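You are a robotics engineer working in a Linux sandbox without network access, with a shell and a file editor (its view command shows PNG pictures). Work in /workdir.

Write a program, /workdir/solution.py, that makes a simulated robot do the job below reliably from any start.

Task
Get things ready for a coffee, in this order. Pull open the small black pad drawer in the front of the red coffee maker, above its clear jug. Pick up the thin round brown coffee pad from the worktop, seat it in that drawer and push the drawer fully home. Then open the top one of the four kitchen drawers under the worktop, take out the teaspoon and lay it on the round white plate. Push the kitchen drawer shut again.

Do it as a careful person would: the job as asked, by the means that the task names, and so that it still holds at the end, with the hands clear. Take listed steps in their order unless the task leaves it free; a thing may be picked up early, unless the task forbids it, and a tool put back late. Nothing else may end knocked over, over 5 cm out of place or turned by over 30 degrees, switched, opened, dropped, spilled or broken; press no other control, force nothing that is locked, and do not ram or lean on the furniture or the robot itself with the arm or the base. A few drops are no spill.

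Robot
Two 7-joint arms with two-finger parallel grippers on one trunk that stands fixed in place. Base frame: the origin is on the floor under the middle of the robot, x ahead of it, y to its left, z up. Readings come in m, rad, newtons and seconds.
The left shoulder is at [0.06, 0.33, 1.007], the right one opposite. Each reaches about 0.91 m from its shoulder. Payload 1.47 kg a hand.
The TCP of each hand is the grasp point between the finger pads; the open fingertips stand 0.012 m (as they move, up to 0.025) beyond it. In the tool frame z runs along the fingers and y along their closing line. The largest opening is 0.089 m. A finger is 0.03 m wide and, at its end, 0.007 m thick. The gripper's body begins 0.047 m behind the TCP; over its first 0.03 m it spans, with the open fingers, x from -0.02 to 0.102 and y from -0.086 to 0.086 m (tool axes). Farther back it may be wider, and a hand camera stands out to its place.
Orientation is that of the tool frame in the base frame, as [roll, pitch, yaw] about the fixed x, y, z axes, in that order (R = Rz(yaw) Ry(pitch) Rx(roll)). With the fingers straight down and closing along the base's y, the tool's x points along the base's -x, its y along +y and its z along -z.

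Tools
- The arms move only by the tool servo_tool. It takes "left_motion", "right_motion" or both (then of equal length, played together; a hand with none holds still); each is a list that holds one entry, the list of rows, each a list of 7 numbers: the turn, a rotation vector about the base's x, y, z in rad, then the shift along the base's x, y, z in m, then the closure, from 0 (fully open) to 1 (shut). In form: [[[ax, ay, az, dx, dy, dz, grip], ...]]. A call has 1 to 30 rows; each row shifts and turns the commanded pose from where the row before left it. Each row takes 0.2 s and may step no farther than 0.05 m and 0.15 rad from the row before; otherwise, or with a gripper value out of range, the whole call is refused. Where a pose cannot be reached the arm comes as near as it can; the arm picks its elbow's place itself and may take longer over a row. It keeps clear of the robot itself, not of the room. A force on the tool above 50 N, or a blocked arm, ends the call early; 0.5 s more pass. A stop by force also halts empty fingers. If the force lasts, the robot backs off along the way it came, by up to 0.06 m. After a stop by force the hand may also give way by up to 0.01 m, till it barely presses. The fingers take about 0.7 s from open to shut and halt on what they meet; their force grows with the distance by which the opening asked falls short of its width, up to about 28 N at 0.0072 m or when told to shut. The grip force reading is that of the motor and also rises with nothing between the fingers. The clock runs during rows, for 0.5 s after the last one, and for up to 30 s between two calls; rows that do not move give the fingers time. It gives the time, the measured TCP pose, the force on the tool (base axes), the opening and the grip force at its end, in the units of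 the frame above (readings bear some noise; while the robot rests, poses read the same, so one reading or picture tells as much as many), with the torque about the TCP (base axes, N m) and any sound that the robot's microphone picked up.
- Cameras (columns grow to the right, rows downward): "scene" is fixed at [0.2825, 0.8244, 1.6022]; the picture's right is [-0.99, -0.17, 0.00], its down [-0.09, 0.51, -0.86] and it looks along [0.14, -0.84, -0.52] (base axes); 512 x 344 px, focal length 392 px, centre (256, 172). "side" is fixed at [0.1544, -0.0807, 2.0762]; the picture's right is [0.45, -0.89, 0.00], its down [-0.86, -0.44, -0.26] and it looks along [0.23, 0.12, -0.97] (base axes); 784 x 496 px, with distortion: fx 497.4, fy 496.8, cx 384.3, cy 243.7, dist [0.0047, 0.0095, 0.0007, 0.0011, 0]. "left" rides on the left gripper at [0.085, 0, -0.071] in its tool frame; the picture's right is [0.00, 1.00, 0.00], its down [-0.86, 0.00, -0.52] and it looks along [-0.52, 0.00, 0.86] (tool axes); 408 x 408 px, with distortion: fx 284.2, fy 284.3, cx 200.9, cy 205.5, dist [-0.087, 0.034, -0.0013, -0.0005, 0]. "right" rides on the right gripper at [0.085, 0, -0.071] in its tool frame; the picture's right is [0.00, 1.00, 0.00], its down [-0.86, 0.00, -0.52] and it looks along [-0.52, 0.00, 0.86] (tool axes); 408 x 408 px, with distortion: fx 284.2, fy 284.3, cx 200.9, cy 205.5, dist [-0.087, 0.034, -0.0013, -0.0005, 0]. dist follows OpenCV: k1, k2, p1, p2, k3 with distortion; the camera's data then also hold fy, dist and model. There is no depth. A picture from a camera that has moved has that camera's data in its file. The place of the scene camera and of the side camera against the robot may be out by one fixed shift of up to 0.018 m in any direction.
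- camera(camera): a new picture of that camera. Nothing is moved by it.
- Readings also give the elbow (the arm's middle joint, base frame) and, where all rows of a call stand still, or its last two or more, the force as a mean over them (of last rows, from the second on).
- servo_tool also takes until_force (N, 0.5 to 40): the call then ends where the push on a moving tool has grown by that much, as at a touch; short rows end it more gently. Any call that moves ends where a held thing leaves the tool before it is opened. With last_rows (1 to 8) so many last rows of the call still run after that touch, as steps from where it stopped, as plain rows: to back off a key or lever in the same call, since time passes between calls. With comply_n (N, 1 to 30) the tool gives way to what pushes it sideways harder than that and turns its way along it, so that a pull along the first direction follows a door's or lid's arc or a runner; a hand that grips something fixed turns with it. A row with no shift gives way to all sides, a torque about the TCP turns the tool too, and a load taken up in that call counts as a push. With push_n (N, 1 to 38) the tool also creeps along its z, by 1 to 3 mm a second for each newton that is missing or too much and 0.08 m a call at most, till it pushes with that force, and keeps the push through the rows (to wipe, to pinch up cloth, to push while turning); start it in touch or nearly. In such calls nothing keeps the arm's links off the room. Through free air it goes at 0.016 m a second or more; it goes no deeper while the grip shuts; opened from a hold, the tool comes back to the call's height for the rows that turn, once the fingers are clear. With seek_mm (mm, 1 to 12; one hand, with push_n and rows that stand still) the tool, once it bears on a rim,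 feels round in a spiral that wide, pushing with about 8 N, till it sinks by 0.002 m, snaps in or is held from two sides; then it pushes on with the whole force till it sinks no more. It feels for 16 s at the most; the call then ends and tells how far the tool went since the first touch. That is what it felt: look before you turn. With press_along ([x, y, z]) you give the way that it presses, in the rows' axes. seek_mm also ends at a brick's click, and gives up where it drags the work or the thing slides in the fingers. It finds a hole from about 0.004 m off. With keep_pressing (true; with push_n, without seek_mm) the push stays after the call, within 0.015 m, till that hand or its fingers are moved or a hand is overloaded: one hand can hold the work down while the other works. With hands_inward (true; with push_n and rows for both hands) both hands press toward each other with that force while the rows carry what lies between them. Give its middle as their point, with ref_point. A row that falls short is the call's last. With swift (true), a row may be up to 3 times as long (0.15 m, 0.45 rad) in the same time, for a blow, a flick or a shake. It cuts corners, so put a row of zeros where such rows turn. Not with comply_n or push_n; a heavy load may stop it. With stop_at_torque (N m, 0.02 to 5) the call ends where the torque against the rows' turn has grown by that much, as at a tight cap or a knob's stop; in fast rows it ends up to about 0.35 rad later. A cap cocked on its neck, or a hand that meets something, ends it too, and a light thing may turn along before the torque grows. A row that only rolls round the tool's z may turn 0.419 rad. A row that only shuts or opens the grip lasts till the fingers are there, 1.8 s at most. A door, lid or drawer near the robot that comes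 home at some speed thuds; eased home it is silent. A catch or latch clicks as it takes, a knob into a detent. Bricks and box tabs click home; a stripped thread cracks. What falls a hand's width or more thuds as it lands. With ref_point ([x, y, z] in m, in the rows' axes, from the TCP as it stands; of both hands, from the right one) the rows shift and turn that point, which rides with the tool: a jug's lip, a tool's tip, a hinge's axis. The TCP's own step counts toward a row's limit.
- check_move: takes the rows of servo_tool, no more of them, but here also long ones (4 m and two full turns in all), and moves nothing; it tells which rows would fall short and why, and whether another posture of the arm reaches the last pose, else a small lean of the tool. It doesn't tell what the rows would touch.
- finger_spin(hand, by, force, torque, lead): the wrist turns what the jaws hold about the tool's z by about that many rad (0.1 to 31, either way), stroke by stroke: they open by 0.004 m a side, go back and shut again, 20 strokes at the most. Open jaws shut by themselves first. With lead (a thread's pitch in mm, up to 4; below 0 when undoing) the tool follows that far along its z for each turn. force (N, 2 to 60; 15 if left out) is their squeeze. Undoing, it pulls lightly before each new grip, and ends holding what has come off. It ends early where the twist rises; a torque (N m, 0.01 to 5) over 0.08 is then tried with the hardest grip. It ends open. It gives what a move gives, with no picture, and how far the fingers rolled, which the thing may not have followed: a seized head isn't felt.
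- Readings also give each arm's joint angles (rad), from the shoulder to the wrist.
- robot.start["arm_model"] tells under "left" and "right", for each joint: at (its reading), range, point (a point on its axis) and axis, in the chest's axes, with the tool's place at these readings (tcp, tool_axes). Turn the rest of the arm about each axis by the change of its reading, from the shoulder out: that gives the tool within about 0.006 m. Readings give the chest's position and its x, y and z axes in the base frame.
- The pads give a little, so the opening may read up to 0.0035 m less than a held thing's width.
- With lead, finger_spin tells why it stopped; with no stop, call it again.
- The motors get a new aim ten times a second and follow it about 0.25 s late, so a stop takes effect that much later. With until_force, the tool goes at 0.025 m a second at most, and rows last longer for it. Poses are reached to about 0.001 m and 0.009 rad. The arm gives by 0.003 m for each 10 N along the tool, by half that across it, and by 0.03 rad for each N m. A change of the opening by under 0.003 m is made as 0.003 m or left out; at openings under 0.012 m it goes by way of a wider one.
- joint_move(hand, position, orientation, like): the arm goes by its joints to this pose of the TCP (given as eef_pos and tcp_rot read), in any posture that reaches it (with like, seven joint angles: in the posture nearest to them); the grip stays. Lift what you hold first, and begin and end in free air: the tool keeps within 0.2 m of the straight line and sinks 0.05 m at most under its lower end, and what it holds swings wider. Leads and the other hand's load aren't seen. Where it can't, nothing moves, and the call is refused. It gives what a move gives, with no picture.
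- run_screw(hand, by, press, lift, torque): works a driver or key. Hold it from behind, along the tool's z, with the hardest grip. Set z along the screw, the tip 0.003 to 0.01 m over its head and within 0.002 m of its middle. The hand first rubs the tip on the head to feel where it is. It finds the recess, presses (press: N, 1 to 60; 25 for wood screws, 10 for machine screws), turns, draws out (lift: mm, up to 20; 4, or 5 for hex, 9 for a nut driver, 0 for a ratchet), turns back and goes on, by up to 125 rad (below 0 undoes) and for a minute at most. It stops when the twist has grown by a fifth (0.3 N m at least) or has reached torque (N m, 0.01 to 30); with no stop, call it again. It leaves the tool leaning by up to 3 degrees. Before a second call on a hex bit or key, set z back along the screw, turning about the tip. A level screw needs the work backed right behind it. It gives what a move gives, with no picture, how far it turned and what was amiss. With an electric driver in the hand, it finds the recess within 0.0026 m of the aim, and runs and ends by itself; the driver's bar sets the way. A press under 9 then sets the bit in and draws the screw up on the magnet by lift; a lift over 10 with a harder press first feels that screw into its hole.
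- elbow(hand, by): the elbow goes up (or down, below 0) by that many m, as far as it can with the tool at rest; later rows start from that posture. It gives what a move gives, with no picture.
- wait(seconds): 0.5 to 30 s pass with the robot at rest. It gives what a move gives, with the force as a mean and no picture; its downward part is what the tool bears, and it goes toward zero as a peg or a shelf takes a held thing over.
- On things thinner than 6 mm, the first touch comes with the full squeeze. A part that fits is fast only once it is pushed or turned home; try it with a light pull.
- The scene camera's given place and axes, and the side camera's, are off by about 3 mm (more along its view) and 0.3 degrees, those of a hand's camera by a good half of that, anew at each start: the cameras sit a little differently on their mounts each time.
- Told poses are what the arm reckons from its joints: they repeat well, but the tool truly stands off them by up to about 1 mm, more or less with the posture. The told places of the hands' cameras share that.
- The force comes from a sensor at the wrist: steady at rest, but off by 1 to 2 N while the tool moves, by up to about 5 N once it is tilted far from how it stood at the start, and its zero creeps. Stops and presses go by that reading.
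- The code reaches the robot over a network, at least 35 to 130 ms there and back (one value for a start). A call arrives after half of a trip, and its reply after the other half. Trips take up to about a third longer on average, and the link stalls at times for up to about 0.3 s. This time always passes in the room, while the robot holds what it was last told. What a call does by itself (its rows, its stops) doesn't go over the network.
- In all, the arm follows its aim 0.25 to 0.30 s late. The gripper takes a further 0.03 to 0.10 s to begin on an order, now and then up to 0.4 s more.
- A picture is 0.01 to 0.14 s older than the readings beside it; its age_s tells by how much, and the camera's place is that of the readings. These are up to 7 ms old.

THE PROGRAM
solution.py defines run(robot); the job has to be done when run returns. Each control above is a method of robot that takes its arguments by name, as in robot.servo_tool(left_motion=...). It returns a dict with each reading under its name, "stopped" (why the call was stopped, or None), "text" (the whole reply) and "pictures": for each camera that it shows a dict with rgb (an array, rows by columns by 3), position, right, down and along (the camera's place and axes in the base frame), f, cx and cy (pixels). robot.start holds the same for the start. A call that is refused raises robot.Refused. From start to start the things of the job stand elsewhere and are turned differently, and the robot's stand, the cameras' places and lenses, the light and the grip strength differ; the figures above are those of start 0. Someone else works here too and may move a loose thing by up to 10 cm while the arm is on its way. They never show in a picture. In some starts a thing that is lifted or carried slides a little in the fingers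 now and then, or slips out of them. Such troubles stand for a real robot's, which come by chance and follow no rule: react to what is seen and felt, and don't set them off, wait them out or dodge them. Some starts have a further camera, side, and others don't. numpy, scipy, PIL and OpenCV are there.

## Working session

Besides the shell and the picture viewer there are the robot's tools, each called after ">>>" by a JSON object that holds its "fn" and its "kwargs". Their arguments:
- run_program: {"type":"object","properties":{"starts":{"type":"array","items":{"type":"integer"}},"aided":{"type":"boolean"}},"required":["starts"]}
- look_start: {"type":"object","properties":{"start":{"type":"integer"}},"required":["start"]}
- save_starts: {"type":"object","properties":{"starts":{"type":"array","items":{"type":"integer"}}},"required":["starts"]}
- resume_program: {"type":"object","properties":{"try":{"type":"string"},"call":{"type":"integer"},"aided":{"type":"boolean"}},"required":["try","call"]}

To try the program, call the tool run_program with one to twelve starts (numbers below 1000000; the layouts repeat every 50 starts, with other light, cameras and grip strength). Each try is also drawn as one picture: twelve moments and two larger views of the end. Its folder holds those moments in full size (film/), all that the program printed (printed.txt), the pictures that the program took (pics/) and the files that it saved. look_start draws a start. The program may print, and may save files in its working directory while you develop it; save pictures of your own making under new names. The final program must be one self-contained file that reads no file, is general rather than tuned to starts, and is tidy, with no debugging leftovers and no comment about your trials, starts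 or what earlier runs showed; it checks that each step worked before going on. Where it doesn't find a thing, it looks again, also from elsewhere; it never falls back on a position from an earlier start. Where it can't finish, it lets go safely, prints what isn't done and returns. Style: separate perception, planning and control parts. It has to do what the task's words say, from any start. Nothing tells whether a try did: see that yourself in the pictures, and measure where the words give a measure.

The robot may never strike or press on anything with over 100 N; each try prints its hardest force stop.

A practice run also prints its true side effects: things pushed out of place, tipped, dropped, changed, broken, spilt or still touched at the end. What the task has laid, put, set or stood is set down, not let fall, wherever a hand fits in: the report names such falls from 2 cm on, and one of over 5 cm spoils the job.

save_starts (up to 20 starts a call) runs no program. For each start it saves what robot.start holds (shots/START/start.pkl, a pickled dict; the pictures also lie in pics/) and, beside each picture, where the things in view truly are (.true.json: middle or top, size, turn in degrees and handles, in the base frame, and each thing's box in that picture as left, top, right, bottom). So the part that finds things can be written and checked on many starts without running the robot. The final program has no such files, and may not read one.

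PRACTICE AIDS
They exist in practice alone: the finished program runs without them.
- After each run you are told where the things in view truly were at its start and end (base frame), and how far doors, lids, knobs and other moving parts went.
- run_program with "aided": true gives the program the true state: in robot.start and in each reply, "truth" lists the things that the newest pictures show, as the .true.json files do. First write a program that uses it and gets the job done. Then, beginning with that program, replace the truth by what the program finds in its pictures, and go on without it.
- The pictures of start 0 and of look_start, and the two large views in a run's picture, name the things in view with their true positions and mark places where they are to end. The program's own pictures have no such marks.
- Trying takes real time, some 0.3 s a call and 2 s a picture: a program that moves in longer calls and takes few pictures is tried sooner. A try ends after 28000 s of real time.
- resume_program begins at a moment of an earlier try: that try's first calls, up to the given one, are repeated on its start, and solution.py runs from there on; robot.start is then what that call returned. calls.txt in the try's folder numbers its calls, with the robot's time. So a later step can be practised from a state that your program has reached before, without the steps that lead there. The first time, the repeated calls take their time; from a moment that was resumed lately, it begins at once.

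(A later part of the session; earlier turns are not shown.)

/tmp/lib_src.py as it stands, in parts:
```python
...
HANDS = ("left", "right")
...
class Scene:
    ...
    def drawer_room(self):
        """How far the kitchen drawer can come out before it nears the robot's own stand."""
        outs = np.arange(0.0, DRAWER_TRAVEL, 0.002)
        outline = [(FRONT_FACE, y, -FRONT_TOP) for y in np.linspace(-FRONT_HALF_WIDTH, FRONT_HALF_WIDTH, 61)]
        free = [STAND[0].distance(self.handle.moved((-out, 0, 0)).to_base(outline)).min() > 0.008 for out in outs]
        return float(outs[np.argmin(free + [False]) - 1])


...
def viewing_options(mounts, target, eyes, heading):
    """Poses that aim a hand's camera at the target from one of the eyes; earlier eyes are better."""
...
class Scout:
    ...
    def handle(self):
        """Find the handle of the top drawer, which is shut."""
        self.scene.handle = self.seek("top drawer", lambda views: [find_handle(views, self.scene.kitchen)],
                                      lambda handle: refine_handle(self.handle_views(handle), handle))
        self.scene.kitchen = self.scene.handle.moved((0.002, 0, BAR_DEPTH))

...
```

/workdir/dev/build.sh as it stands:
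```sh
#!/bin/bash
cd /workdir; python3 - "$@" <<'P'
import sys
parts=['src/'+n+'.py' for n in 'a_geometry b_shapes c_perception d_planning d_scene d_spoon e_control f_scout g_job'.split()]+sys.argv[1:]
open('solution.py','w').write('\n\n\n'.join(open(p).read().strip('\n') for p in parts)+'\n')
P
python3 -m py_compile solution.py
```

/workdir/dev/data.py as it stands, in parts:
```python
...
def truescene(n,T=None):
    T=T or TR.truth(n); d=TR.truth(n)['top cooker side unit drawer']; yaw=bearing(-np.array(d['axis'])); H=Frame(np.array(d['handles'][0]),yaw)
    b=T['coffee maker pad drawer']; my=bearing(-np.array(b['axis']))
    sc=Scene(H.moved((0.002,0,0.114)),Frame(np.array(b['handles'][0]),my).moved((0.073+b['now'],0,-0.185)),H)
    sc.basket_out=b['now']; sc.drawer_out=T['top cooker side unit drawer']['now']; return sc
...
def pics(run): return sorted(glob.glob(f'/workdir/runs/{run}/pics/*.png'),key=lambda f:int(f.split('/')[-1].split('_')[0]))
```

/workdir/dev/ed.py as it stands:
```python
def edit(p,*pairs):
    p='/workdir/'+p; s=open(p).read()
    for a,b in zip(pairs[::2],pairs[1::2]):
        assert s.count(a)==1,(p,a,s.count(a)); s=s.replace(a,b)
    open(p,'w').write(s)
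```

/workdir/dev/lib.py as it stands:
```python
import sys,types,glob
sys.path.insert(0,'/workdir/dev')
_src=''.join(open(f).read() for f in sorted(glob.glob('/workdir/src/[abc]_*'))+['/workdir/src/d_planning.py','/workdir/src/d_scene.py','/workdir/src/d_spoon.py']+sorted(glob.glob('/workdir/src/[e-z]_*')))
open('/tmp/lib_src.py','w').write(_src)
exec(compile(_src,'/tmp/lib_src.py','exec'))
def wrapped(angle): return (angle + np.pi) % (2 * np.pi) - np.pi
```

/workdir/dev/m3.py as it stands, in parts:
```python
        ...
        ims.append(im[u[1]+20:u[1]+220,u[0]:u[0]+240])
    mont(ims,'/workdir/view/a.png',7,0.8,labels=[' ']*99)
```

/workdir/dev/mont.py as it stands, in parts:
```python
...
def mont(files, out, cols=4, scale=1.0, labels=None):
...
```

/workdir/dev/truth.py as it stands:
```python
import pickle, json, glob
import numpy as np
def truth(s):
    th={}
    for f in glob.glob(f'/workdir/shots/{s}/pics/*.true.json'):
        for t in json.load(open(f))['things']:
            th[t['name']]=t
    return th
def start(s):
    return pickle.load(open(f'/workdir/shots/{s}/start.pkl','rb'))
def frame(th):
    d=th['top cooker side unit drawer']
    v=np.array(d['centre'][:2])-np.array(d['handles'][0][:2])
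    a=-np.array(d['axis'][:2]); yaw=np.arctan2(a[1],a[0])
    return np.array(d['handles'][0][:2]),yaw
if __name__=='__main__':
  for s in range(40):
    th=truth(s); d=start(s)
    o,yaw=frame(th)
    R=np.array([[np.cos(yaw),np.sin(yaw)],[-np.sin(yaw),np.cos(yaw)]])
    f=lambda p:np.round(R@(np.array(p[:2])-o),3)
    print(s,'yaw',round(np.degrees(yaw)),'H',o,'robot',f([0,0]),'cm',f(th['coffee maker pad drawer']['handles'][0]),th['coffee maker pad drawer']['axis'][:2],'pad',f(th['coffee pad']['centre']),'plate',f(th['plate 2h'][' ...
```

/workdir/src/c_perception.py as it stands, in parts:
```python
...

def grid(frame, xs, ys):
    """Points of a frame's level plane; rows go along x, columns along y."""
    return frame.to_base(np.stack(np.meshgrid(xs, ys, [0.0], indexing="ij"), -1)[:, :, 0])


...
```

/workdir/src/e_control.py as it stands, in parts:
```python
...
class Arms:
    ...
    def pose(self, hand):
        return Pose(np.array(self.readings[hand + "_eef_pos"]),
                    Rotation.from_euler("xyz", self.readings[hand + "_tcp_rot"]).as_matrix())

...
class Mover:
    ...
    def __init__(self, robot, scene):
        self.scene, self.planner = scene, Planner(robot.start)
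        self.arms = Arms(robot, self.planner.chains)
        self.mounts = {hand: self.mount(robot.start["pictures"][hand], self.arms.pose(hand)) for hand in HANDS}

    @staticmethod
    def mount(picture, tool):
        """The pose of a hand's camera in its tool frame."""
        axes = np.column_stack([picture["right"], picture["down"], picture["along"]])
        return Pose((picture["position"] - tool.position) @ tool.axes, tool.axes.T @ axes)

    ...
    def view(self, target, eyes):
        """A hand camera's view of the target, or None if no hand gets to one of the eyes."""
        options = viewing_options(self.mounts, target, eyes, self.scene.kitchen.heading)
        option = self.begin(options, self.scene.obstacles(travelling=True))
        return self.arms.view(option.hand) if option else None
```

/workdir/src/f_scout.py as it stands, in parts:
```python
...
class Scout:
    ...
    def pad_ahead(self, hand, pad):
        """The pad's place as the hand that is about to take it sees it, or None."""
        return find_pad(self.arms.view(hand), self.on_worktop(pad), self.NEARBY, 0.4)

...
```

```bash
cd /workdir; cat > dev/sat.py <<'E'
import glob, numpy as np, cv2, collections, re
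rows=[]
for d in sorted(glob.glob('runs/*_start*')):
    m=re.match(r'runs/(\d+)_start(\d+)',d)
    if int(m.group(1))<36: continue
    out={}
    for cam in ('left','right','scene','side'):
        s=[];med=[]
        for f in sorted(glob.glob(f'{d}/pics/*_{cam}.png')):
            im=cv2.imread(f)
            s.append((im.max(2)>=250).mean()); med.append(np.median(im))
        if s: out[cam]=(np.max(s),np.min(med),np.max(med))
    rows.append((max(v[0] for k,v in out.items() if k in('left','right')) if out else 0,d,out))
for s,d,out in sorted(rows,key=lambda r:-r[0])[:25]:
    print(d,' '.join(f'{k}:{v[0]:.2f}/{v[1]:.0f}-{v[2]:.0f}' for k,v in out.items()))
print(len(rows))
E
python dev/sat.py
```

```text
runs/043_start47 left:0.13/116-176 right:0.87/254-255 scene:0.02/140-151 side:0.00/151-153
runs/042_start136 left:0.08/134-186 right:0.52/163-246 scene:0.13/147-151 side:0.00/148-148
runs/041_start126 left:0.02/101-159 right:0.37/96-186 scene:0.10/149-149 side:0.01/150-150
runs/043_start45 left:0.04/118-144 right:0.28/95-180 scene:0.06/116-116 side:0.06/146-146
runs/040_start113 left:0.04/92-145 right:0.26/136-178 scene:0.00/107-107 side:0.14/155-155
runs/041_start128 left:0.25/107-202 right:0.07/111-158 scene:0.05/152-152 side:0.10/171-171
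runs/042_start137 left:0.06/99-155 right:0.22/100-160 scene:0.00/104-104 side:0.00/135-135
runs/038_start103 left:0.21/141-174 right:0.16/112-176 scene:0.00/143-143 side:0.00/158-158
runs/041_start130 left:0.02/126-160 right:0.20/122-211 scene:0.01/176-176 side:0.03/168-168
runs/043_start43 left:0.02/110-157 right:0.19/81-154 scene:0.00/128-128 side:0.02/138-138
runs/042_start204 left:0.01/155-158 right:0.19/92-149 scene:0.01/149-149 side:0.04/152-152
runs/040_start119 left:0.03/131-191 right:0.17/107-169 scene:0.00/122-122 side:0.00/134-134
runs/041_start129 left:0.04/136-155 right:0.17/124-167 scene:0.07/119-119 side:0.00/121-121
runs/040_start110 left:0.02/122-154 right:0.16/112-179 scene:0.00/151-151 side:0.10/159-159
runs/040_start112 left:0.05/111-159 right:0.14/128-173 scene:0.00/163-163 side:0.00/148-148
runs/037_start53 left:0.01/116-151 right:0.14/96-178 scene:0.03/157-157 side:0.00/135-135
runs/043_start40 left:0.12/109-158 right:0.12/124-170 scene:0.12/157-157 side:0.00/166-166
runs/038_start106 left:0.00/73-121 right:0.12/118-153 scene:0.02/154-154 side:0.15/151-151
runs/042_start151 left:0.00/132-145 right:0.11/83-137 scene:0.01/131-131 side:0.00/133-133
runs/040_start116 left:0.01/95-148 right:0.11/116-157 scene:0.05/154-154 side:0.04/165-165
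runs/043_start42 left:0.11/116-181 right:0.02/112-150 scene:0.08/133-133 side:0.00/155-155
runs/043_start49 left:0.04/127-155 right:0.10/122-180 scene:0.00/114-114 side:0.05/160-160
runs/036_start33 left:0.02/110-184 right:0.10/113-163 scene:0.02/140-140 side:0.10/139-139
runs/041_start122 left:0.01/115-121 right:0.10/93-155 scene:0.03/139-139 side:0.00/134-134
runs/041_start127 left:0.00/85-136 right:0.10/117-166 scene:0.00/118-118 side:0.02/148-148
70
```

```bash
cd /workdir; cat dev/mont.py; python - <<'E'
import sys; sys.path.insert(0,'dev')
from data import *
fs=pics('043_start47')
sel=[f for f in fs if 'right' in f][:8]+[f for f in fs if 'left' in f][-2:]
ims=[]
for f in sel:
    im=cv2.imread(f); cv2.putText(im,f.split('/')[-1],(5,20),0,0.6,(0,0,255),2); ims.append(im)
fs=pics('042_start136')
for f in [f for f in fs if 'right' in f][-5:]:
    im=cv2.imread(f); cv2.putText(im,'136 '+f.split('/')[-1],(5,20),0,0.6,(0,0,255),2); ims.append(im)
W=5
rows=[np.hstack((ims[i:i+W]+[np.zeros_like(ims[0])]*W)[:W]) for i in range(0,len(ims),W)]
cv2.imwrite('view/a.png',cv2.resize(np.vstack(rows),None,fx=0.75,fy=0.75,interpolation=cv2.INTER_AREA))
E
```

```text
import sys, cv2, numpy as np
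def mont(files, out, cols=4, scale=1.0, labels=None):
    ims=[cv2.imread(f) if isinstance(f,str) else f for f in files]
    ims=[cv2.resize(i,None,fx=scale,fy=scale,interpolation=cv2.INTER_CUBIC if scale>1 else cv2.INTER_AREA) for i in ims]
    h=max(i.shape[0] for i in ims); w=max(i.shape[1] for i in ims)
    rows=(len(ims)+cols-1)//cols
    M=np.zeros((rows*h,cols*w,3),np.uint8)
    for k,i in enumerate(ims):
        r,c=divmod(k,cols)
        M[r*h:r*h+i.shape[0],c*w:c*w+i.shape[1]]=i
        lab=labels[k] if labels else (files[k][-28:] if isinstance(files[k],str) else str(k))
        cv2.putText(M,lab,(c*w+3,r*h+14),cv2.FONT_HERSHEY_SIMPLEX,0.45,(0,255,255),1)
    cv2.imwrite(out,M)
if __name__=='__main__':
    mont(sys.argv[4:],sys.argv[1],int(sys.argv[2]),float(sys.argv[3]))
```

View /workdir/view/a.png

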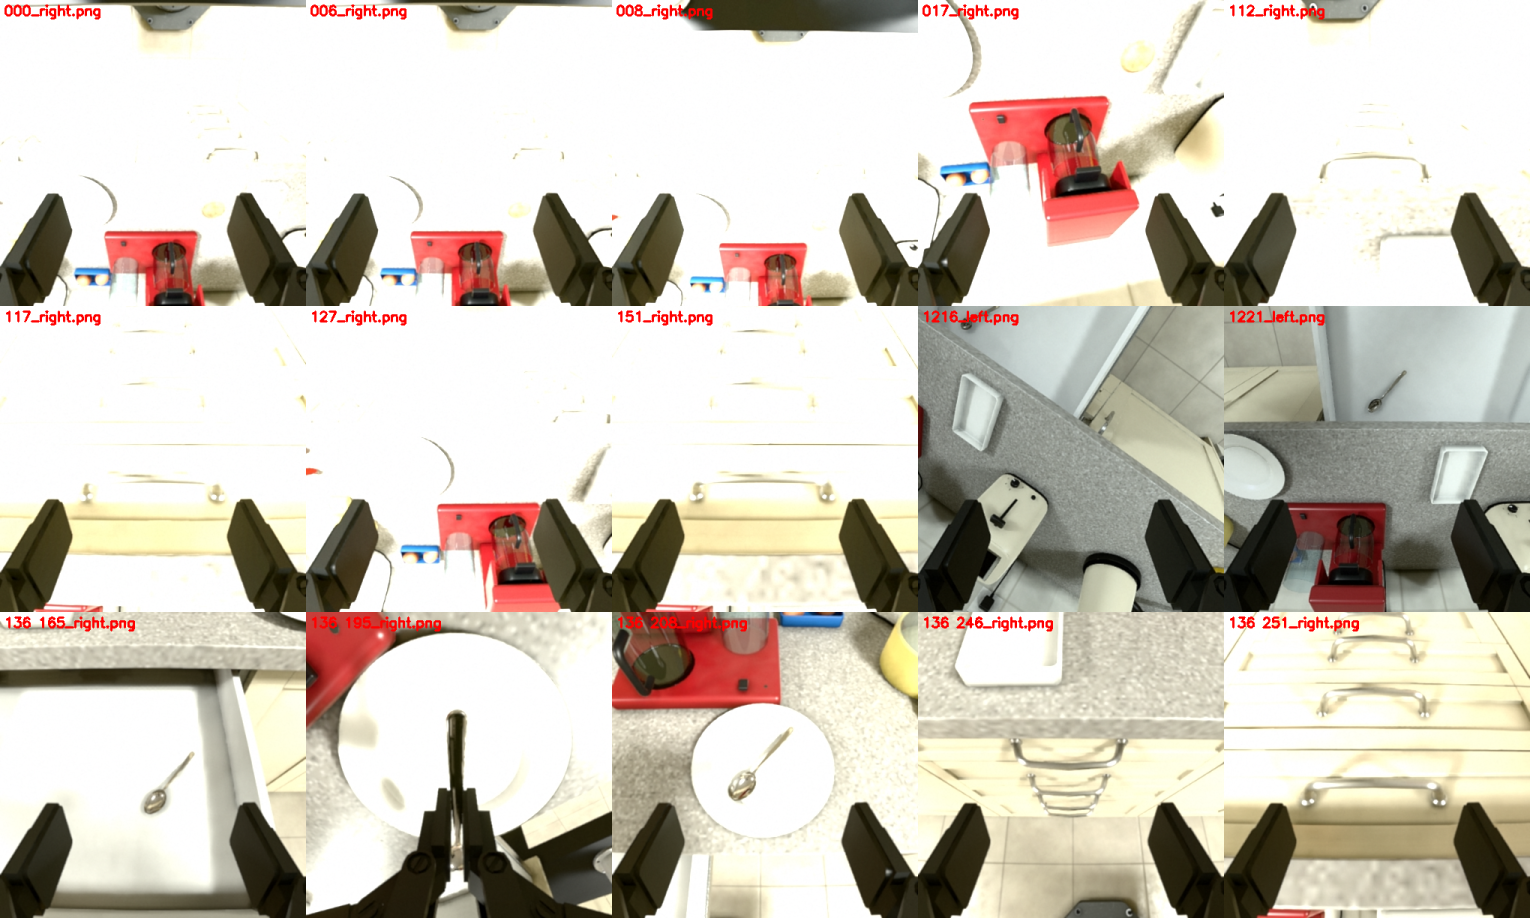

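```bash
cd /workdir; python - <<'E'
import glob, numpy as np, cv2, re
res={}
for d in glob.glob('runs/*_start*'):
    n=int(d.split('start')[1])
    try: res[n]=[(lambda im:((im.min(2)>=250).mean(),np.median(im)))(cv2.imread(f'{d}/pics/000_{c}.png')) for c in('left','right')]
    except Exception as e: pass
for n in sorted(res,key=lambda n:(n%50,n)):
    print(n,' '.join(f'{a:.2f}/{b:.0f}' for a,b in res[n]),end=' | ' )
E
```

```text
100 0.00/120 0.00/129 | 1 0.00/136 0.00/135 | 51 0.00/121 0.00/120 | 101 0.00/142 0.00/114 | 151 0.00/145 0.00/135 | 201 0.00/125 0.00/113 | 102 0.00/118 0.00/121 | 3 0.00/122 0.00/143 | 53 0.00/143 0.02/178 | 103 0.00/157 0.01/172 | 153 0.00/135 0.00/123 | 203 0.00/142 0.00/143 | 4 0.00/123 0.00/117 | 54 0.00/116 0.00/125 | 104 0.00/133 0.00/131 | 154 0.00/137 0.00/135 | 204 0.00/155 0.00/144 | 105 0.00/144 0.00/159 | 56 0.00/136 0.00/135 | 106 0.00/101 0.00/138 | 57 0.00/147 0.00/172 | 107 0.00/123 0.00/122 | 108 0.00/122 0.00/127 | 59 0.00/141 0.00/148 | 109 0.00/146 0.00/144 | 10 0.00/115 0.00/142 | 110 0.00/154 0.01/161 | 11 0.00/151 0.00/145 | 111 0.00/119 0.00/142 | 12 0.00/140 0.03/165 | 112 0.00/159 0.00/164 | 13 0.00/135 0.02/154 | 113 0.00/130 0.00/151 | 114 0.00/105 0.00/104 | 15 0.00/103 0.00/141 | 115 0.00/95 0.00/130 | 66 0.00/125 0.00/121 | 116 0.00/125 0.00/146 | 17 0.00/129 0.00/130 | 117 0.00/120 0.00/109 | 18 0.00/116 0.00/112 | 118 0.00/113 0.00/128 | 119 0.00/131 0.00/148 | 120 0.00/106 0.00/132 | 21 0.00/133 0.00/133 | 121 0.00/106 0.00/116 | 72 0.00/111 0.00/117 | 122 0.00/120 0.00/126 | 23 0.00/156 0.00/148 | 123 0.00/126 0.00/148 | 74 0.02/169 0.00/148 | 124 0.00/125 0.00/122 | 125 0.00/137 0.00/125 | 126 0.00/154 0.05/183 | 77 0.00/114 0.00/134 | 127 0.00/118 0.04/146 | 78 0.00/123 0.00/127 | 128 0.00/139 0.00/158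 | 129 0.00/136 0.02/159 | 30 0.01/151 0.00/156 | 130 0.00/160 0.00/181 | 31 0.00/125 0.00/132 | 131 0.00/117 0.00/118 | 32 0.00/132 0.00/130 | 132 0.00/125 0.00/122 | 33 0.00/131 0.00/149 | 133 0.00/119 0.00/124 | 34 0.00/124 0.00/154 | 134 0.03/139 0.00/127 | 35 0.00/103 0.00/117 | 36 0.00/125 0.00/138 | 136 0.00/148 0.14/216 | 37 0.00/122 0.00/117 | 137 0.00/124 0.00/124 | 38 0.00/130 0.00/139 | 138 0.00/133 0.00/122 | 39 0.00/114 0.00/142 | 139 0.00/115 0.00/147 | 40 0.00/147 0.00/170 | 41 0.00/136 0.00/129 | 42 0.03/156 0.00/136 | 43 0.00/129 0.00/120 | 44 0.00/117 0.00/116 | 45 0.02/138 0.00/139 | 46 0.00/136 0.00/123 | 47 0.01/167 0.69/254 | 48 0.00/126 0.00/136 | 49 0.00/136 0.00/159 | [ WARN:0@0.069] global loadsave.cpp:275 findDecoder imread_('runs/015_start12/pics/000_left.png'): can't open/read file: check file path/integrity
[ WARN:0@0.168] global loadsave.cpp:275 findDecoder imread_('runs/015_start11/pics/000_left.png'): can't open/read file: check file path/integrity
[ WARN:0@0.168] global loadsave.cpp:275 findDecoder imread_('runs/008_start8/pics/000_left.png'): can't open/read file: check file path/integrity
[ WARN:0@0.168] global loadsave.cpp:275 findDecoder imread_('runs/009_start23/pics/000_left.png'): can't open/read file: check file path/integrity
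[ WARN:0@0.222] global loadsave.cpp:275 findDecoder imread_('runs/009_start32/pics/000_left.png'): can't open/read file: check file path/integrity
[ WARN:0@0.259] global loadsave.cpp:275 findDecoder imread_('runs/016_start3/pics/000_left.png'): can't open/read file: check file path/integrity
[ WARN:0@0.259] global loadsave.cpp:275 findDecoder imread_('runs/019_start27/pics/000_left.png'): can't open/read file: check file path/integrity
[ WARN:0@0.445] global loadsave.cpp:275 findDecoder imread_('runs/018_start18/pics/000_left.png'): can't open/read file: check file path/integrity
[ WARN:0@0.446] global loadsave.cpp:275 findDecoder imread_('runs/013_start22/pics/000_left.png'): can't open/read file: check file path/integrity
[ WARN:0@0.446] global loadsave.cpp:275 findDecoder imread_('runs/021_start35/pics/000_left.png'): can't open/read file: check file path/integrity
[ WARN:0@0.446] global loadsave.cpp:275 findDecoder imread_('runs/019_start29/pics/000_left.png'): can't open/read file: check file path/integrity
[ WARN:0@0.567] global loadsave.cpp:275 findDecoder imread_('runs/016_start27/pics/000_left.png'): can't open/read file: check file path/integrity
[ WARN:0@0.651] global loadsave.cpp:275 findDecoder imread_('runs/012_start6/pics/000_left.png'): can't open/read file: check file path/integrity
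[ WARN:0@0.850] global loadsave.cpp:275 findDecoder imread_('runs/017_start0/pics/000_left.png'): can't open/read file: check file path/integrity
[ WARN:0@0.910] global loadsave.cpp:275 findDecoder imread_('runs/012_start22/pics/000_left.png'): can't open/read file: check file path/integrity
[ WARN:0@0.910] global loadsave.cpp:275 findDecoder imread_('runs/019_start28/pics/000_left.png'): can't open/read file: check file path/integrity
[ WARN:0@0.910] global loadsave.cpp:275 findDecoder imread_('runs/012_start2/pics/000_left.png'): can't open/read file: check file path/integrity
[ WARN:0@1.140] global loadsave.cpp:275 findDecoder imread_('runs/016_start30/pics/000_left.png'): can't open/read file: check file path/integrity
[ WARN:0@1.140] global loadsave.cpp:275 findDecoder imread_('runs/014_start22/pics/000_left.png'): can't open/read file: check file path/integrity
[ WARN:0@1.140] global loadsave.cpp:275 findDecoder imread_('runs/006_start5/pics/000_left.png'): can't open/read file: check file path/integrity
[ WARN:0@1.141] global loadsave.cpp:275 findDecoder imread_('runs/028_start1/pics/000_left.png'): can't open/read file: check file path/integrity
[ WARN:0@1.141] global loadsave.cpp:275 findDecoder imread_('runs/018_start22/pics/000_left.png'): can't open/read file: check file path/integrity
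[ WARN:0@1.371] global loadsave.cpp:275 findDecoder imread_('runs/026_start28/pics/000_left.png'): can't open/read file: check file path/integrity
[ WARN:0@1.404] global loadsave.cpp:275 findDecoder imread_('runs/012_start7/pics/000_left.png'): can't open/read file: check file path/integrity
[ WARN:0@1.737] global loadsave.cpp:275 findDecoder imread_('runs/029_start1/pics/000_left.png'): can't open/read file: check file path/integrity
[ WARN:0@1.775] global loadsave.cpp:275 findDecoder imread_('runs/019_start1/pics/000_left.png'): can't open/read file: check file path/integrity
[ WARN:0@1.835] global loadsave.cpp:275 findDecoder imread_('runs/010_start22/pics/000_left.png'): can't open/read file: check file path/integrity
[ WARN:0@1.931] global loadsave.cpp:275 findDecoder imread_('runs/009_start8/pics/000_left.png'): can't open/read file: check file path/integrity
[ WARN:0@1.934] global loadsave.cpp:275 findDecoder imread_('runs/018_start16/pics/000_left.png'): can't open/read file: check file path/integrity
[ WARN:0@1.979] global loadsave.cpp:275 findDecoder imread_('runs/003_start0/pics/000_left.png'): can't open/read file: check file path/integrity
[ WARN:0@1.980] global loadsave.cpp:275 findDecoder imread_('runs/012_start9/pics/000_left.png'): can't open/read file: check file path/integrity
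[ WARN:0@2.008] global loadsave.cpp:275 findDecoder imread_('runs/016_start32/pics/000_left.png'): can't open/read file: check file path/integrity
[ WARN:0@2.035] global loadsave.cpp:275 findDecoder imread_('runs/018_start21/pics/000_left.png'): can't open/read file: check file path/integrity
[ WARN:0@2.035] global loadsave.cpp:275 findDecoder imread_('runs/019_start23/pics/000_left.png'): can't open/read file: check file path/integrity
[ WARN:0@2.132] global loadsave.cpp:275 findDecoder imread_('runs/016_start38/pics/000_left.png'): can't open/read file: check file path/integrity
[ WARN:0@2.132] global loadsave.cpp:275 findDecoder imread_('runs/006_start0/pics/000_left.png'): can't open/read file: check file path/integrity
[ WARN:0@2.132] global loadsave.cpp:275 findDecoder imread_('runs/018_start19/pics/000_left.png'): can't open/read file: check file path/integrity
[ WARN:0@2.199] global loadsave.cpp:275 findDecoder imread_('runs/023_start1/pics/000_left.png'): can't open/read file: check file path/integrity
[ WARN:0@2.231] global loadsave.cpp:275 findDecoder imread_('runs/006_start35/pics/000_left.png'): can't open/read file: check file path/integrity
[ WARN:0@2.259] global loadsave.cpp:275 findDecoder imread_('runs/018_start24/pics/000_left.png'): can't open/read file: check file path/integrity
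[ WARN:0@2.259] global loadsave.cpp:275 findDecoder imread_('runs/018_start23/pics/000_left.png'): can't open/read file: check file path/integrity
[ WARN:0@2.259] global loadsave.cpp:275 findDecoder imread_('runs/009_start0/pics/000_left.png'): can't open/read file: check file path/integrity
[ WARN:0@2.299] global loadsave.cpp:275 findDecoder imread_('runs/015_start13/pics/000_left.png'): can't open/read file: check file path/integrity
[ WARN:0@2.299] global loadsave.cpp:275 findDecoder imread_('runs/024_start3/pics/000_left.png'): can't open/read file: check file path/integrity
[ WARN:0@2.361] global loadsave.cpp:275 findDecoder imread_('runs/015_start15/pics/000_left.png'): can't open/read file: check file path/integrity
[ WARN:0@2.389] global loadsave.cpp:275 findDecoder imread_('runs/006_start3/pics/000_left.png'): can't open/read file: check file path/integrity
[ WARN:0@2.418] global loadsave.cpp:275 findDecoder imread_('runs/006_start1/pics/000_left.png'): can't open/read file: check file path/integrity
[ WARN:0@2.474] global loadsave.cpp:275 findDecoder imread_('runs/022_start28/pics/000_left.png'): can't open/read file: check file path/integrity
[ WARN:0@2.540] global loadsave.cpp:275 findDecoder imread_('runs/018_start5/pics/000_left.png'): can't open/read file: check file path/integrity
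[ WARN:0@2.627] global loadsave.cpp:275 findDecoder imread_('runs/015_start22/pics/000_left.png'): can't open/read file: check file path/integrity
[ WARN:0@2.657] global loadsave.cpp:275 findDecoder imread_('runs/012_start0/pics/000_left.png'): can't open/read file: check file path/integrity
[ WARN:0@2.806] global loadsave.cpp:275 findDecoder imread_('runs/027_start35/pics/000_left.png'): can't open/read file: check file path/integrity
[ WARN:0@2.807] global loadsave.cpp:275 findDecoder imread_('runs/019_start35/pics/000_left.png'): can't open/read file: check file path/integrity
[ WARN:0@2.807] global loadsave.cpp:275 findDecoder imread_('runs/020_start2/pics/000_left.png'): can't open/read file: check file path/integrity
[ WARN:0@2.836] global loadsave.cpp:275 findDecoder imread_('runs/025_start28/pics/000_left.png'): can't open/read file: check file path/integrity
[ WARN:0@2.900] global loadsave.cpp:275 findDecoder imread_('runs/016_start20/pics/000_left.png'): can't open/read file: check file path/integrity
[ WARN:0@2.929] global loadsave.cpp:275 findDecoder imread_('runs/015_start10/pics/000_left.png'): can't open/read file: check file path/integrity
[ WARN:0@2.929] global loadsave.cpp:275 findDecoder imread_('runs/004_start0/pics/000_left.png'): can't open/read file: check file path/integrity
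[ WARN:0@2.929] global loadsave.cpp:275 findDecoder imread_('runs/019_start32/pics/000_left.png'): can't open/read file: check file path/integrity
[ WARN:0@2.959] global loadsave.cpp:275 findDecoder imread_('runs/007_start5/pics/000_left.png'): can't open/read file: check file path/integrity
[ WARN:0@2.990] global loadsave.cpp:275 findDecoder imread_('runs/016_start35/pics/000_left.png'): can't open/read file: check file path/integrity
[ WARN:0@3.039] global loadsave.cpp:275 findDecoder imread_('runs/016_start1/pics/000_left.png'): can't open/read file: check file path/integrity
[ WARN:0@3.039] global loadsave.cpp:275 findDecoder imread_('runs/015_start17/pics/000_left.png'): can't open/read file: check file path/integrity
[ WARN:0@3.072] global loadsave.cpp:275 findDecoder imread_('runs/030_start3/pics/000_left.png'): can't open/read file: check file path/integrity
[ WARN:0@3.100] global loadsave.cpp:275 findDecoder imread_('runs/018_start8/pics/000_left.png'): can't open/read file: check file path/integrity
[ WARN:0@3.200] global loadsave.cpp:275 findDecoder imread_('runs/009_start4/pics/000_left.png'): can't open/read file: check file path/integrity
[ WARN:0@3.249] global loadsave.cpp:275 findDecoder imread_('runs/015_start16/pics/000_left.png'): can't open/read file: check file path/integrity
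[ WARN:0@3.249] global loadsave.cpp:275 findDecoder imread_('runs/006_start14/pics/000_left.png'): can't open/read file: check file path/integrity
[ WARN:0@3.310] global loadsave.cpp:275 findDecoder imread_('runs/019_start25/pics/000_left.png'): can't open/read file: check file path/integrity
[ WARN:0@3.310] global loadsave.cpp:275 findDecoder imread_('runs/019_start26/pics/000_left.png'): can't open/read file: check file path/integrity
[ WARN:0@3.310] global loadsave.cpp:275 findDecoder imread_('runs/019_start4/pics/000_left.png'): can't open/read file: check file path/integrity
[ WARN:0@3.364] global loadsave.cpp:275 findDecoder imread_('runs/017_start14/pics/000_left.png'): can't open/read file: check file path/integrity
[ WARN:0@3.364] global loadsave.cpp:275 findDecoder imread_('runs/009_start22/pics/000_left.png'): can't open/read file: check file path/integrity
[ WARN:0@3.365] global loadsave.cpp:275 findDecoder imread_('runs/005_start0/pics/000_left.png'): can't open/read file: check file path/integrity
[ WARN:0@3.389] global loadsave.cpp:275 findDecoder imread_('runs/019_start3/pics/000_left.png'): can't open/read file: check file path/integrity
[ WARN:0@3.519] global loadsave.cpp:275 findDecoder imread_('runs/018_start20/pics/000_left.png'): can't open/read file: check file path/integrity
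[ WARN:0@3.524] global loadsave.cpp:275 findDecoder imread_('runs/011_start22/pics/000_left.png'): can't open/read file: check file path/integrity
```

>>> {"fn": "save_starts", "kwargs": {"starts": [97,147,197,247,297,347,86,186,236,286,1000,1001,1002,1003,1004,1005,1006,1007,1008,1009]}}

```text
shots/97: start.pkl, pics/000_scene.true.json, pics/000_right.true.json, pics/000_left.true.json, pics/000_side.true.json
shots/147: start.pkl, pics/000_scene.true.json, pics/000_right.true.json, pics/000_left.true.json, pics/000_side.true.json
shots/197: start.pkl, pics/000_scene.true.json, pics/000_right.true.json, pics/000_left.true.json, pics/000_side.true.json
shots/247: start.pkl, pics/000_scene.true.json, pics/000_right.true.json, pics/000_left.true.json, pics/000_side.true.json
shots/297: start.pkl, pics/000_scene.true.json, pics/000_right.true.json, pics/000_left.true.json, pics/000_side.true.json
shots/347: start.pkl, pics/000_scene.true.json, pics/000_right.true.json, pics/000_left.true.json, pics/000_side.true.json
shots/86: start.pkl, pics/000_scene.true.json, pics/000_right.true.json, pics/000_left.true.json, pics/000_side.true.json
shots/186: start.pkl, pics/000_scene.true.json, pics/000_right.true.json, pics/000_left.true.json, pics/000_side.true.json
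shots/236: start.pkl, pics/000_scene.true.json, pics/000_right.true.json, pics/000_left.true.json, pics/000_side.true.json
shots/286: start.pkl, pics/000_scene.true.json, pics/000_right.true.json, pics/000_left.true.json, pics/000_side.true.json
shots/1000: start.pkl, pics/000_scene.true.json, pics/000_right.true.json, pics/000_left.true.json, pics/000_side.true.json
shots/1001: start.pkl, pics/000_scene.true.json, pics/000_right.true.json, pics/000_left.true.json, pics/000_side.true.json
shots/1002: start.pkl, pics/000_scene.true.json, pics/000_right.true.json, pics/000_left.true.json, pics/000_side.true.json
shots/1003: start.pkl, pics/000_scene.true.json, pics/000_right.true.json, pics/000_left.true.json, pics/000_side.true.json
shots/1004: start.pkl, pics/000_scene.true.json, pics/000_right.true.json, pics/000_left.true.json, pics/000_side.true.json
shots/1005: start.pkl, pics/000_scene.true.json, pics/000_right.true.json, pics/000_left.true.json, pics/000_side.true.json
shots/1006: start.pkl, pics/000_scene.true.json, pics/000_right.true.json, pics/000_left.true.json, pics/000_side.true.json
shots/1007: start.pkl, pics/000_scene.true.json, pics/000_right.true.json, pics/000_left.true.json, pics/000_side.true.json
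shots/1008: start.pkl, pics/000_scene.true.json, pics/000_right.true.json, pics/000_left.true.json, pics/000_side.true.json
shots/1009: start.pkl, pics/000_scene.true.json, pics/000_right.true.json, pics/000_left.true.json, pics/000_side.true.json
```

```bash
cd /workdir; python - <<'E' 2>/dev/null
import glob, numpy as np, cv2, re
for n in [47,97,147,197,247,297,347,36,86,136,186,236,286,*range(1000,1010)]:
    try: print(n,' '.join((lambda im:f'{(im.min(2)>=250).mean():.2f}/{np.median(im):.0f}')(cv2.imread(f'shots/{n}/pics/000_{c}.png')) for c in('left','right','scene','side')))
    except Exception as e: print(n,'-')
E
ls runs | sed 's/.*start//' | sort -n | uniq | tr '\n' ' '
```

```text
47 0.01/167 0.69/254 0.00/151 0.00/151
97 0.00/141 0.02/158 0.00/114 0.00/137
147 0.00/123 0.00/116 0.00/129 0.01/138
197 0.00/129 0.00/123 0.00/127 0.00/127
247 0.00/123 0.00/126 0.00/131 0.00/110
297 0.00/129 0.00/137 0.04/172 0.00/122
347 0.00/142 0.02/168 0.02/126 0.00/150
36 0.00/125 0.00/138 0.04/148 0.02/150
86 0.00/138 0.00/143 0.00/96 0.00/134
136 -
186 0.00/138 0.00/130 0.00/139 0.00/135
236 0.00/150 0.00/142 0.04/165 0.10/174
286 0.00/105 0.00/134 0.00/106 0.00/119
1000 0.00/130 0.04/162 0.00/160 0.06/162
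1001 0.00/136 0.00/120 0.00/137 0.04/162
1002 0.00/115 0.00/133 0.00/114 0.00/123
1003 0.00/121 0.00/144 0.00/127 0.00/111
1004 0.00/120 0.00/106 0.00/129 0.00/123
1005 0.00/136 0.00/149 0.01/154 0.00/127
1006 0.00/141 0.00/152 0.00/129 0.00/154
1007 0.00/138 0.00/130 0.00/148 0.00/119
1008 0.00/130 0.00/127 0.00/131 0.00/112
1009 0.00/143 0.00/147 0.05/144 0.01/152
0 1 2 3 4 5 6 7 8 9 10 11 12 13 14 15 16 17 18 19 20 21 22 23 24 25 26 27 28 29 30 31 32 33 34 35 36 37 38 39 40 41 42 43 44 45 46 47 48 49 51 53 54 56 57 59 66 72 74 77 78 100 101 102 103 104 105 106 107 108 109 110 111 112 113 114 115 116 117 118 119 120 121 122 123 124 125 126 127 128 129 130 131 132 133 134 136 137 138 139 151 153 154 201 203 204 
```

```bash
cd /workdir; cat runs/043_start44/printed.txt; sed -n 55,100p runs/043_start44/calls.txt | cut -c1-150; python - <<'E' 2>/dev/null
import sys; sys.path.insert(0,'dev')
from data import *
fs=[f for f in pics('043_start44') if int(f.split('/')[-1].split('_')[0])>=40 and ('left' in f or 'right' in f)][:12]
mont(fs,'view/a.png',4,1.0,[f.split('/')[-1] for f in fs])
print(TR.truth(44))
E
```

```text
Trying to seat the coffee pad in its drawer: the pad did not get to the drawer.
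Trying to seat the coffee pad in its drawer: the pad is no longer where it was.
Trying to seat the coffee pad in its drawer: the fingers missed the pad.
Trying to seat the coffee pad in its drawer: the coffee pad is nowhere to be seen.
Trying to seat the coffee pad in its drawer: the coffee pad is nowhere to be seen.
Trying to seat the coffee pad in its drawer: the coffee pad is nowhere to be seen.
Trying to seat the coffee pad in its drawer: the coffee pad is nowhere to be seen.
Trying to seat the coffee pad in its drawer: the coffee pad is nowhere to be seen.
Trying to seat the coffee pad in its drawer: the coffee pad is nowhere to be seen.
Not done: seat the coffee pad in its drawer; open the top kitchen drawer; lay the teaspoon on the plate; push the kitchen drawer shut.
55 74.8 s servo_tool
56 75.9 s servo_tool
57 78.4 s servo_tool
58 79.8 s servo_tool
59 81.4 s servo_tool
60 82.9 s joint_move
61 84.4 s joint_move
62 84.5 s check_move
63 85.5 s servo_tool
64 86.2 s servo_tool
65 86.3 s camera
66 88.7 s joint_move
67 90.5 s joint_move
68 90.6 s check_move
69 92.1 s servo_tool
70 92.2 s camera
71 94.8 s joint_move
72 94.9 s check_move
73 95.8 s servo_tool
74 96.7 s servo_tool
75 96.8 s camera
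76 99.4 s joint_move
77 101.4 s joint_move
78 101.5 s check_move
79 103.2 s servo_tool
80 104.0 s servo_tool
81 104.0 s camera
82 106.3 s joint_move
83 107.8 s joint_move
84 107.8 s check_move
85 108.6 s servo_tool
86 108.6 s camera
87 112.9 s joint_move
88 112.9 s check_move
89 113.9 s servo_tool
90 114.6 s servo_tool
91 114.7 s camera
92 115.5 s servo_tool
93 118.4 s servo_tool
94 119.3 s servo_tool
95 124.9 s servo_tool
96 125.7 s servo_tool
97 126.8 s servo_tool
98 128.2 s servo_tool
99 129.8 s servo_tool
100 132.2 s joint_move
{'coffee maker pad drawer': {'name': 'coffee maker pad drawer', 'centre': [0.764, 0.0, 1.09], 'handles': [[0.702, 0.0, 1.095]], 'moves': 'slides', 'axis': [-1.0, 0.0, 0.0], 'now': -0.0, 'shut_open': [0.0, 0.115], 'box': [70, 364, 107, 392]}, 'coffee pad': {'name': 'coffee pad', 'centre': [0.574, 0.128, 0.915], 'size': [0.066, 0.066, 0.011], 'yaw': 36.0, 'tilt': 0, 'foot_top_z': [0.91, 0.921], 'box': [136, 226, 171, 253]}, 'coffee basket': {'name': 'coffee basket', 'top': [0.775, 0.0, 1.083], 'size': [0.084, 0.084], 'yaw': -90.0}, 'top cooker side unit drawer': {'name': 'top cooker side unit drawer', 'centre': [0.725, 0.193, 0.778], 'handles': [[0.478, 0.193, 0.796]], 'moves': 'slides', 'axis': [-1.0, 0.0, 0.0], 'now': 0.0, 'shut_open': [0.0, 0.475], 'box': [57, 165, 322, 185]}, 'plate 2h': {'name': 'plate 2h', 'top': [0.554, -0.083, 0.915], 'size': [0.096, 0.096], 'yaw': 92.0}, 'tongs': {'name': 'tongs', 'centre': [0.545, -0.625, 0.925], 'size': [0.269, 0.045, 0.03], 'yaw': 95.0, 'tilt': 0, 'foot_top_z': [0.91, 0.94], 'handles': [[0.562, -0.656, 0.925]]}}
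```

View /workdir/view/a.png

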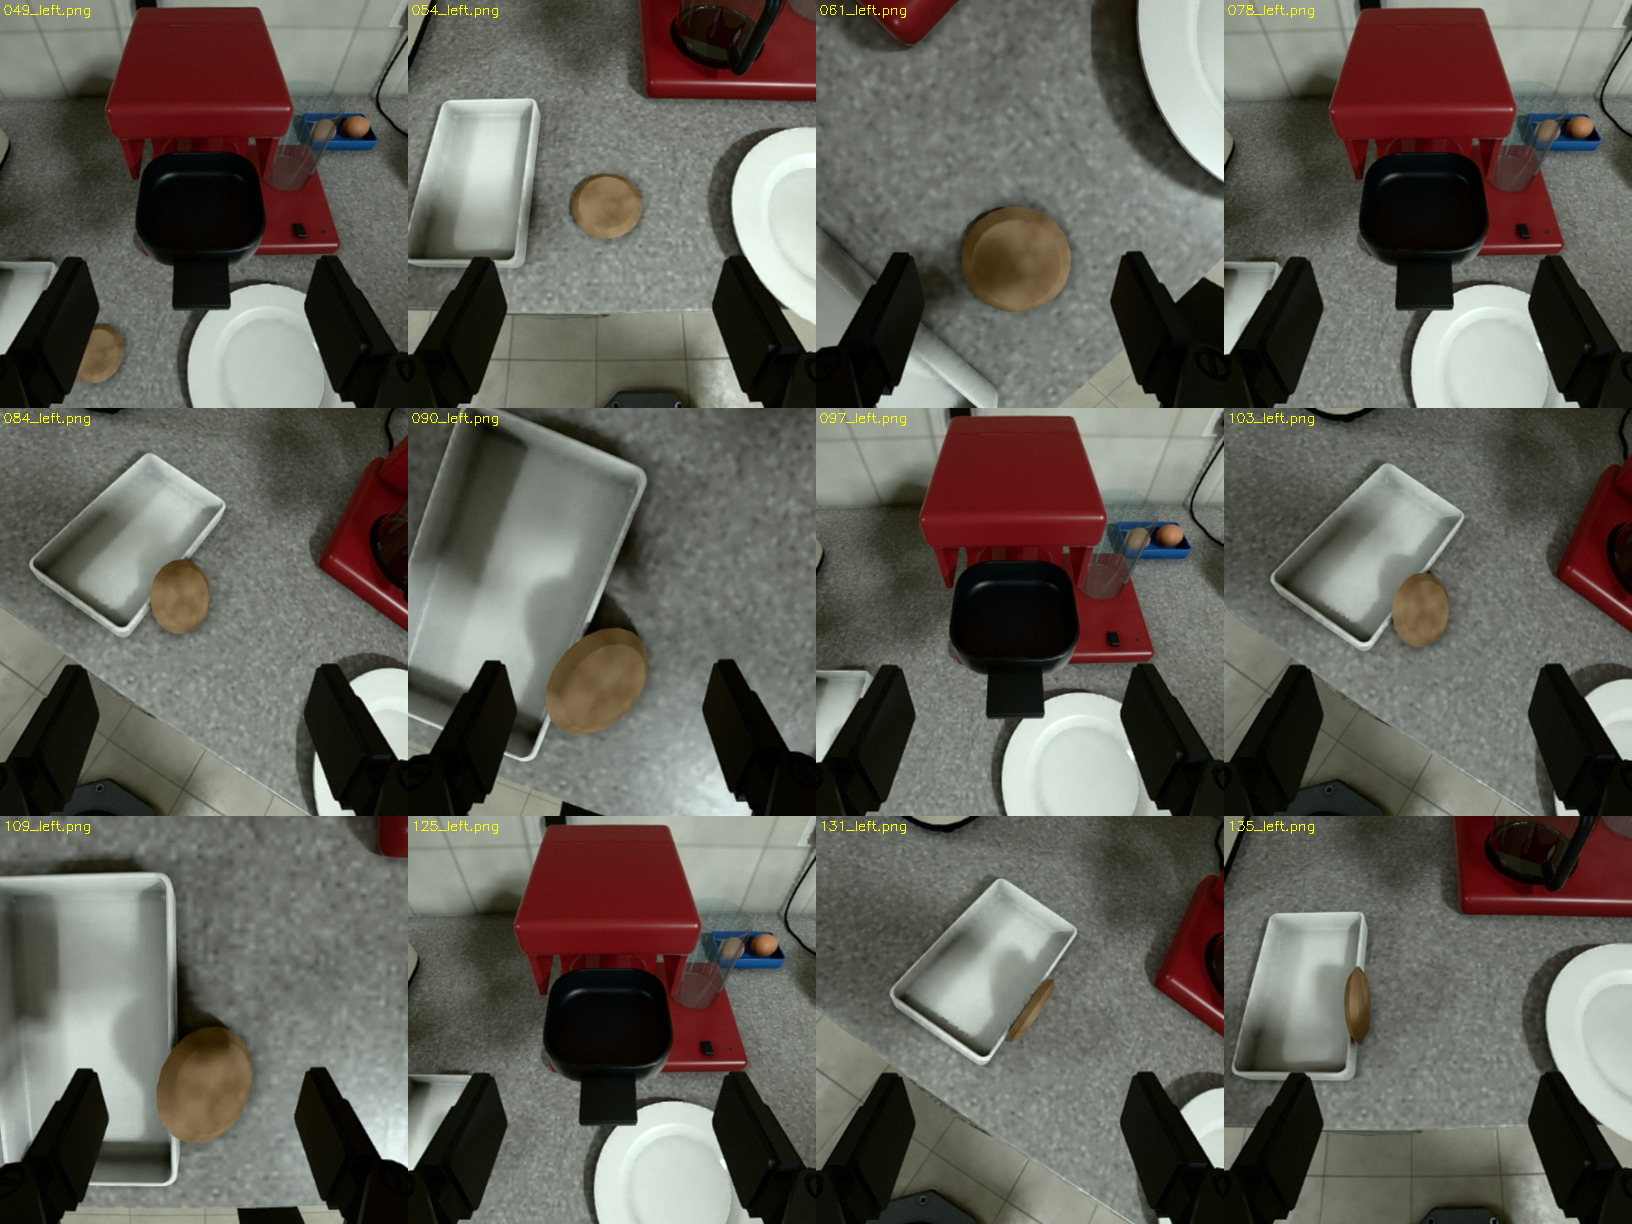

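```bash
cd /workdir; cat dev/lib.py | head -20; ls dev; python - <<'E' 2>/dev/null
import sys; sys.path.insert(0,'dev')
from data import *
r=[]
for n in range(50):
    try:
        sc=truescene(n); r.append((round(1000*sc.drawer_room()),n,round(np.degrees(sc.handle.heading))))
    except Exception as e: print(n,repr(e))
print(sorted(r))
E
sed -n 40,56p runs/043_start44/calls.txt | tr '\n' ';'
```

```text
import sys,types,glob
sys.path.insert(0,'/workdir/dev')
_src=''.join(open(f).read() for f in sorted(glob.glob('/workdir/src/[abc]_*'))+['/workdir/src/d_planning.py','/workdir/src/d_scene.py','/workdir/src/d_spoon.py']+sorted(glob.glob('/workdir/src/[e-z]_*')))
open('/tmp/lib_src.py','w').write(_src)
exec(compile(_src,'/tmp/lib_src.py','exec'))
def wrapped(angle): return (angle + np.pi) % (2 * np.pi) - np.pi
__pycache__
base.py
build.sh
cam.py
data.py
e1.py
e2.py
e3.py
e4.py
e5.py
e6.py
e7.py
e8.py
e9.py
ed.py
fake.py
hooks.py
hooks2.py
inject.py
lg.sh
lib.py
m2.py
m3.py
mont.py
ms.py
padmap.py
pk.py
resume.py
sat.py
scene0.py
sp.py
spoonplan.py
sum.sh
t.py
t2.py
table.py
truth.py
wt.py
x1.py
x2.py
x3.py
[(76, 46, -45), (126, 32, -45), (126, 35, -45), (140, 40, 45), (176, 1, -45), (176, 4, -45), (240, 3, 45), (300, 5, 0), (300, 8, 0), (300, 11, 0), (300, 14, 0), (300, 21, 0), (300, 22, 0), (300, 25, 0), (300, 27, 0), (300, 28, 0), (300, 29, 0), (300, 30, 0), (300, 37, 0), (300, 42, 0), (300, 48, 0), (350, 0, 0), (350, 2, 0), (350, 10, 0), (350, 12, 0), (350, 15, 0), (350, 16, 0), (350, 17, 0), (350, 18, 0), (350, 20, 0), (350, 24, 0), (350, 26, 0), (350, 31, 0), (350, 34, 0), (350, 38, 0), (350, 39, 0), (350, 44, 0), (350, 45, 0), (350, 49, 0), (400, 6, 0), (400, 7, 0), (400, 9, 0), (400, 13, 0), (400, 19, 0), (400, 36, 0), (400, 41, 0), (400, 43, 0), (400, 47, 0), (450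, 33, 0), (458, 23, 0)]
40 52.4 s servo_tool;41 52.4 s camera;42 54.3 s joint_move;43 54.4 s check_move;44 55.1 s servo_tool;45 55.2 s camera;46 64.3 s joint_move;47 66.3 s joint_move;48 66.4 s check_move;49 67.3 s servo_tool;50 68.1 s servo_tool;51 68.1 s camera;52 69.0 s servo_tool;53 72.1 s servo_tool;54 73.1 s servo_tool;55 74.8 s servo_tool;56 75.9 s servo_tool;
```

```bash
cd /workdir; cat dev/inject.py; head -c 1500 dev/table.py; cat dev/ed.py
```

```text
# ---- injected troubles, by start number (development only)
import os

_N=int(os.getcwd().split('start')[1].split('_')[0]); FAULTS=list(TABLE.get(_N,[]))
_line=Arms.line
def _take(kind):
    for f in FAULTS:
        if f[0]==kind: FAULTS.remove(f); log('  INJECT',f); return f
def _iline(self,hand,*poses,**k):
    who=sys._getframe(1).f_code.co_name
    f=len(poses)>=3 and self.holding(hand) and _take({'carry_spoon':'spoon','seat_pad':'pad','carry_pad':'pad'}.get(who,'-'))
    if not f: return _line(self,hand,*poses,**k)
    leg=int(f[1]); a=([self.pose(hand)]+list(poses))[leg]; b=poses[leg]; sh,tw=a.gap_to(b); s=f[1]-leg
    _line(self,hand,*poses[:leg],Pose(a.position+s*sh,Rotation.from_rotvec(s*tw).as_matrix()@a.axes),**k)
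    self.set_width(hand,self.width(hand)+0.012); self.set_width(hand,0.0); return False
Arms.line=_iline

_carry_out=Job.carry_out
def _co(self):
    f=_take('put')
    if f:
        self.scout.worktop(); self.scout.maker(); pad,_=self.scout.pad(); self.slide_pad(pad,self.scene.maker.to_base((*f[1],0)))
    if _take('padonly'):
        for st in (Step("open", self.open_basket, self.basket_is_open, 3),Step("seat", self.seat_pad, self.pad_is_seated, 9),Step("shut", self.shut_basket, self.basket_is_shut, 3)): self.achieve(st)
        return []
    if _take('spoononly'):
        self.scout.worktop(); self.scout.maker()
        for st in (Step("open", self.open_drawer, self.drawer_is_open, 3),Step("lay", self.lay_spoon, self.spoon_is_on_plate, 6),Step("shut", self.shut_drawer, self.drawer_is_shut, 3)): self.achieve(st)
        return []
    return _carry_out(self)
Job.carry_out=_co
TABLE={}
def edit(p,*pairs):
    p='/workdir/'+p; s=open(p).read()
    for a,b in zip(pairs[::2],pairs[1::2]):
        assert s.count(a)==1,(p,a,s.count(a)); s=s.replace(a,b)
    open(p,'w').write(s)
```

```bash
cd /workdir; python - <<'E'
import sys; sys.path.insert(0,'dev')
from ed import edit
edit('src/c_perception.py',
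'''def grid(frame, xs, ys):''',
'''def washed_out(picture):
    return np.mean(picture["rgb"].min(axis=2) >= 250) > 0.1


def grid(frame, xs, ys):''')
edit('src/e_control.py',
'''        self.mounts = {hand: self.mount(robot.start["pictures"][hand], self.arms.pose(hand)) for hand in HANDS}
''',
'''        self.mounts = {hand: self.mount(robot.start["pictures"][hand], self.arms.pose(hand)) for hand in HANDS}
        self.dazzled = {hand for hand in HANDS if washed_out(robot.start["pictures"][hand])}
''',
'''        """A hand camera's view of the target, or None if no hand gets to one of the eyes."""
        options = viewing_options(self.mounts, target, eyes, self.scene.kitchen.heading)
''',
'''        """A hand camera's view of the target, or None if no hand gets to one of the eyes.

        A camera whose pictures are washed out is the last resort."""
        options = [replace(option, penalty=option.penalty + 20 * (option.hand in self.dazzled))
                   for option in viewing_options(self.mounts, target, eyes, self.scene.kitchen.heading)]
''')
edit('src/f_scout.py',
'''        """The pad's place as the hand that is about to take it sees it, or None."""
        return find_pad''',
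'''        """The pad's place as the hand that is about to take it sees it, if it can; or None."""
        if hand in self.mover.dazzled:
            return pad
        return find_pad''')
E
dev/build.sh dev/hooks2.py; ls runs/043_start40/ runs/043_start40/pics | tr '\n' ' '; cat runs/043_start40/printed.txt
```

```text
runs/043_start40/: calls.txt film film.png pics printed.txt solution.py  runs/043_start40/pics: 000_left.json 000_left.png 000_right.json 000_right.png 000_scene.json 000_scene.png 000_side.json 000_side.png 002_left.json 002_left.png 004_left.json 004_left.png 006_right.json 006_right.png 008_right.json 008_right.png 027_right.json 027_right.png 037_left.json 037_left.png 056_left.json 056_left.png 061_left.json 061_left.png 067_left.json 067_left.png 086_left.json 086_left.png 108_left.json 108_left.png 113_left.json 113_left.png 118_left.json 118_left.png 124_left.json 124_left.png 148_right.json 148_right.png 153_right.json 153_right.png 158_right.json 158_right.png 167_left.json 167_left.png 192_right.json 192_right.png 201_left.json 201_left.png 226_right.json 226_right.png 236_left.json 236_left.png 270_left.json 270_left.png 275_left.json 275_left.png Trying to lay the teaspoon on the plate: the drawer meets the robot's stand before a hand fits in.
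Not done: lay the teaspoon on the plate.
```

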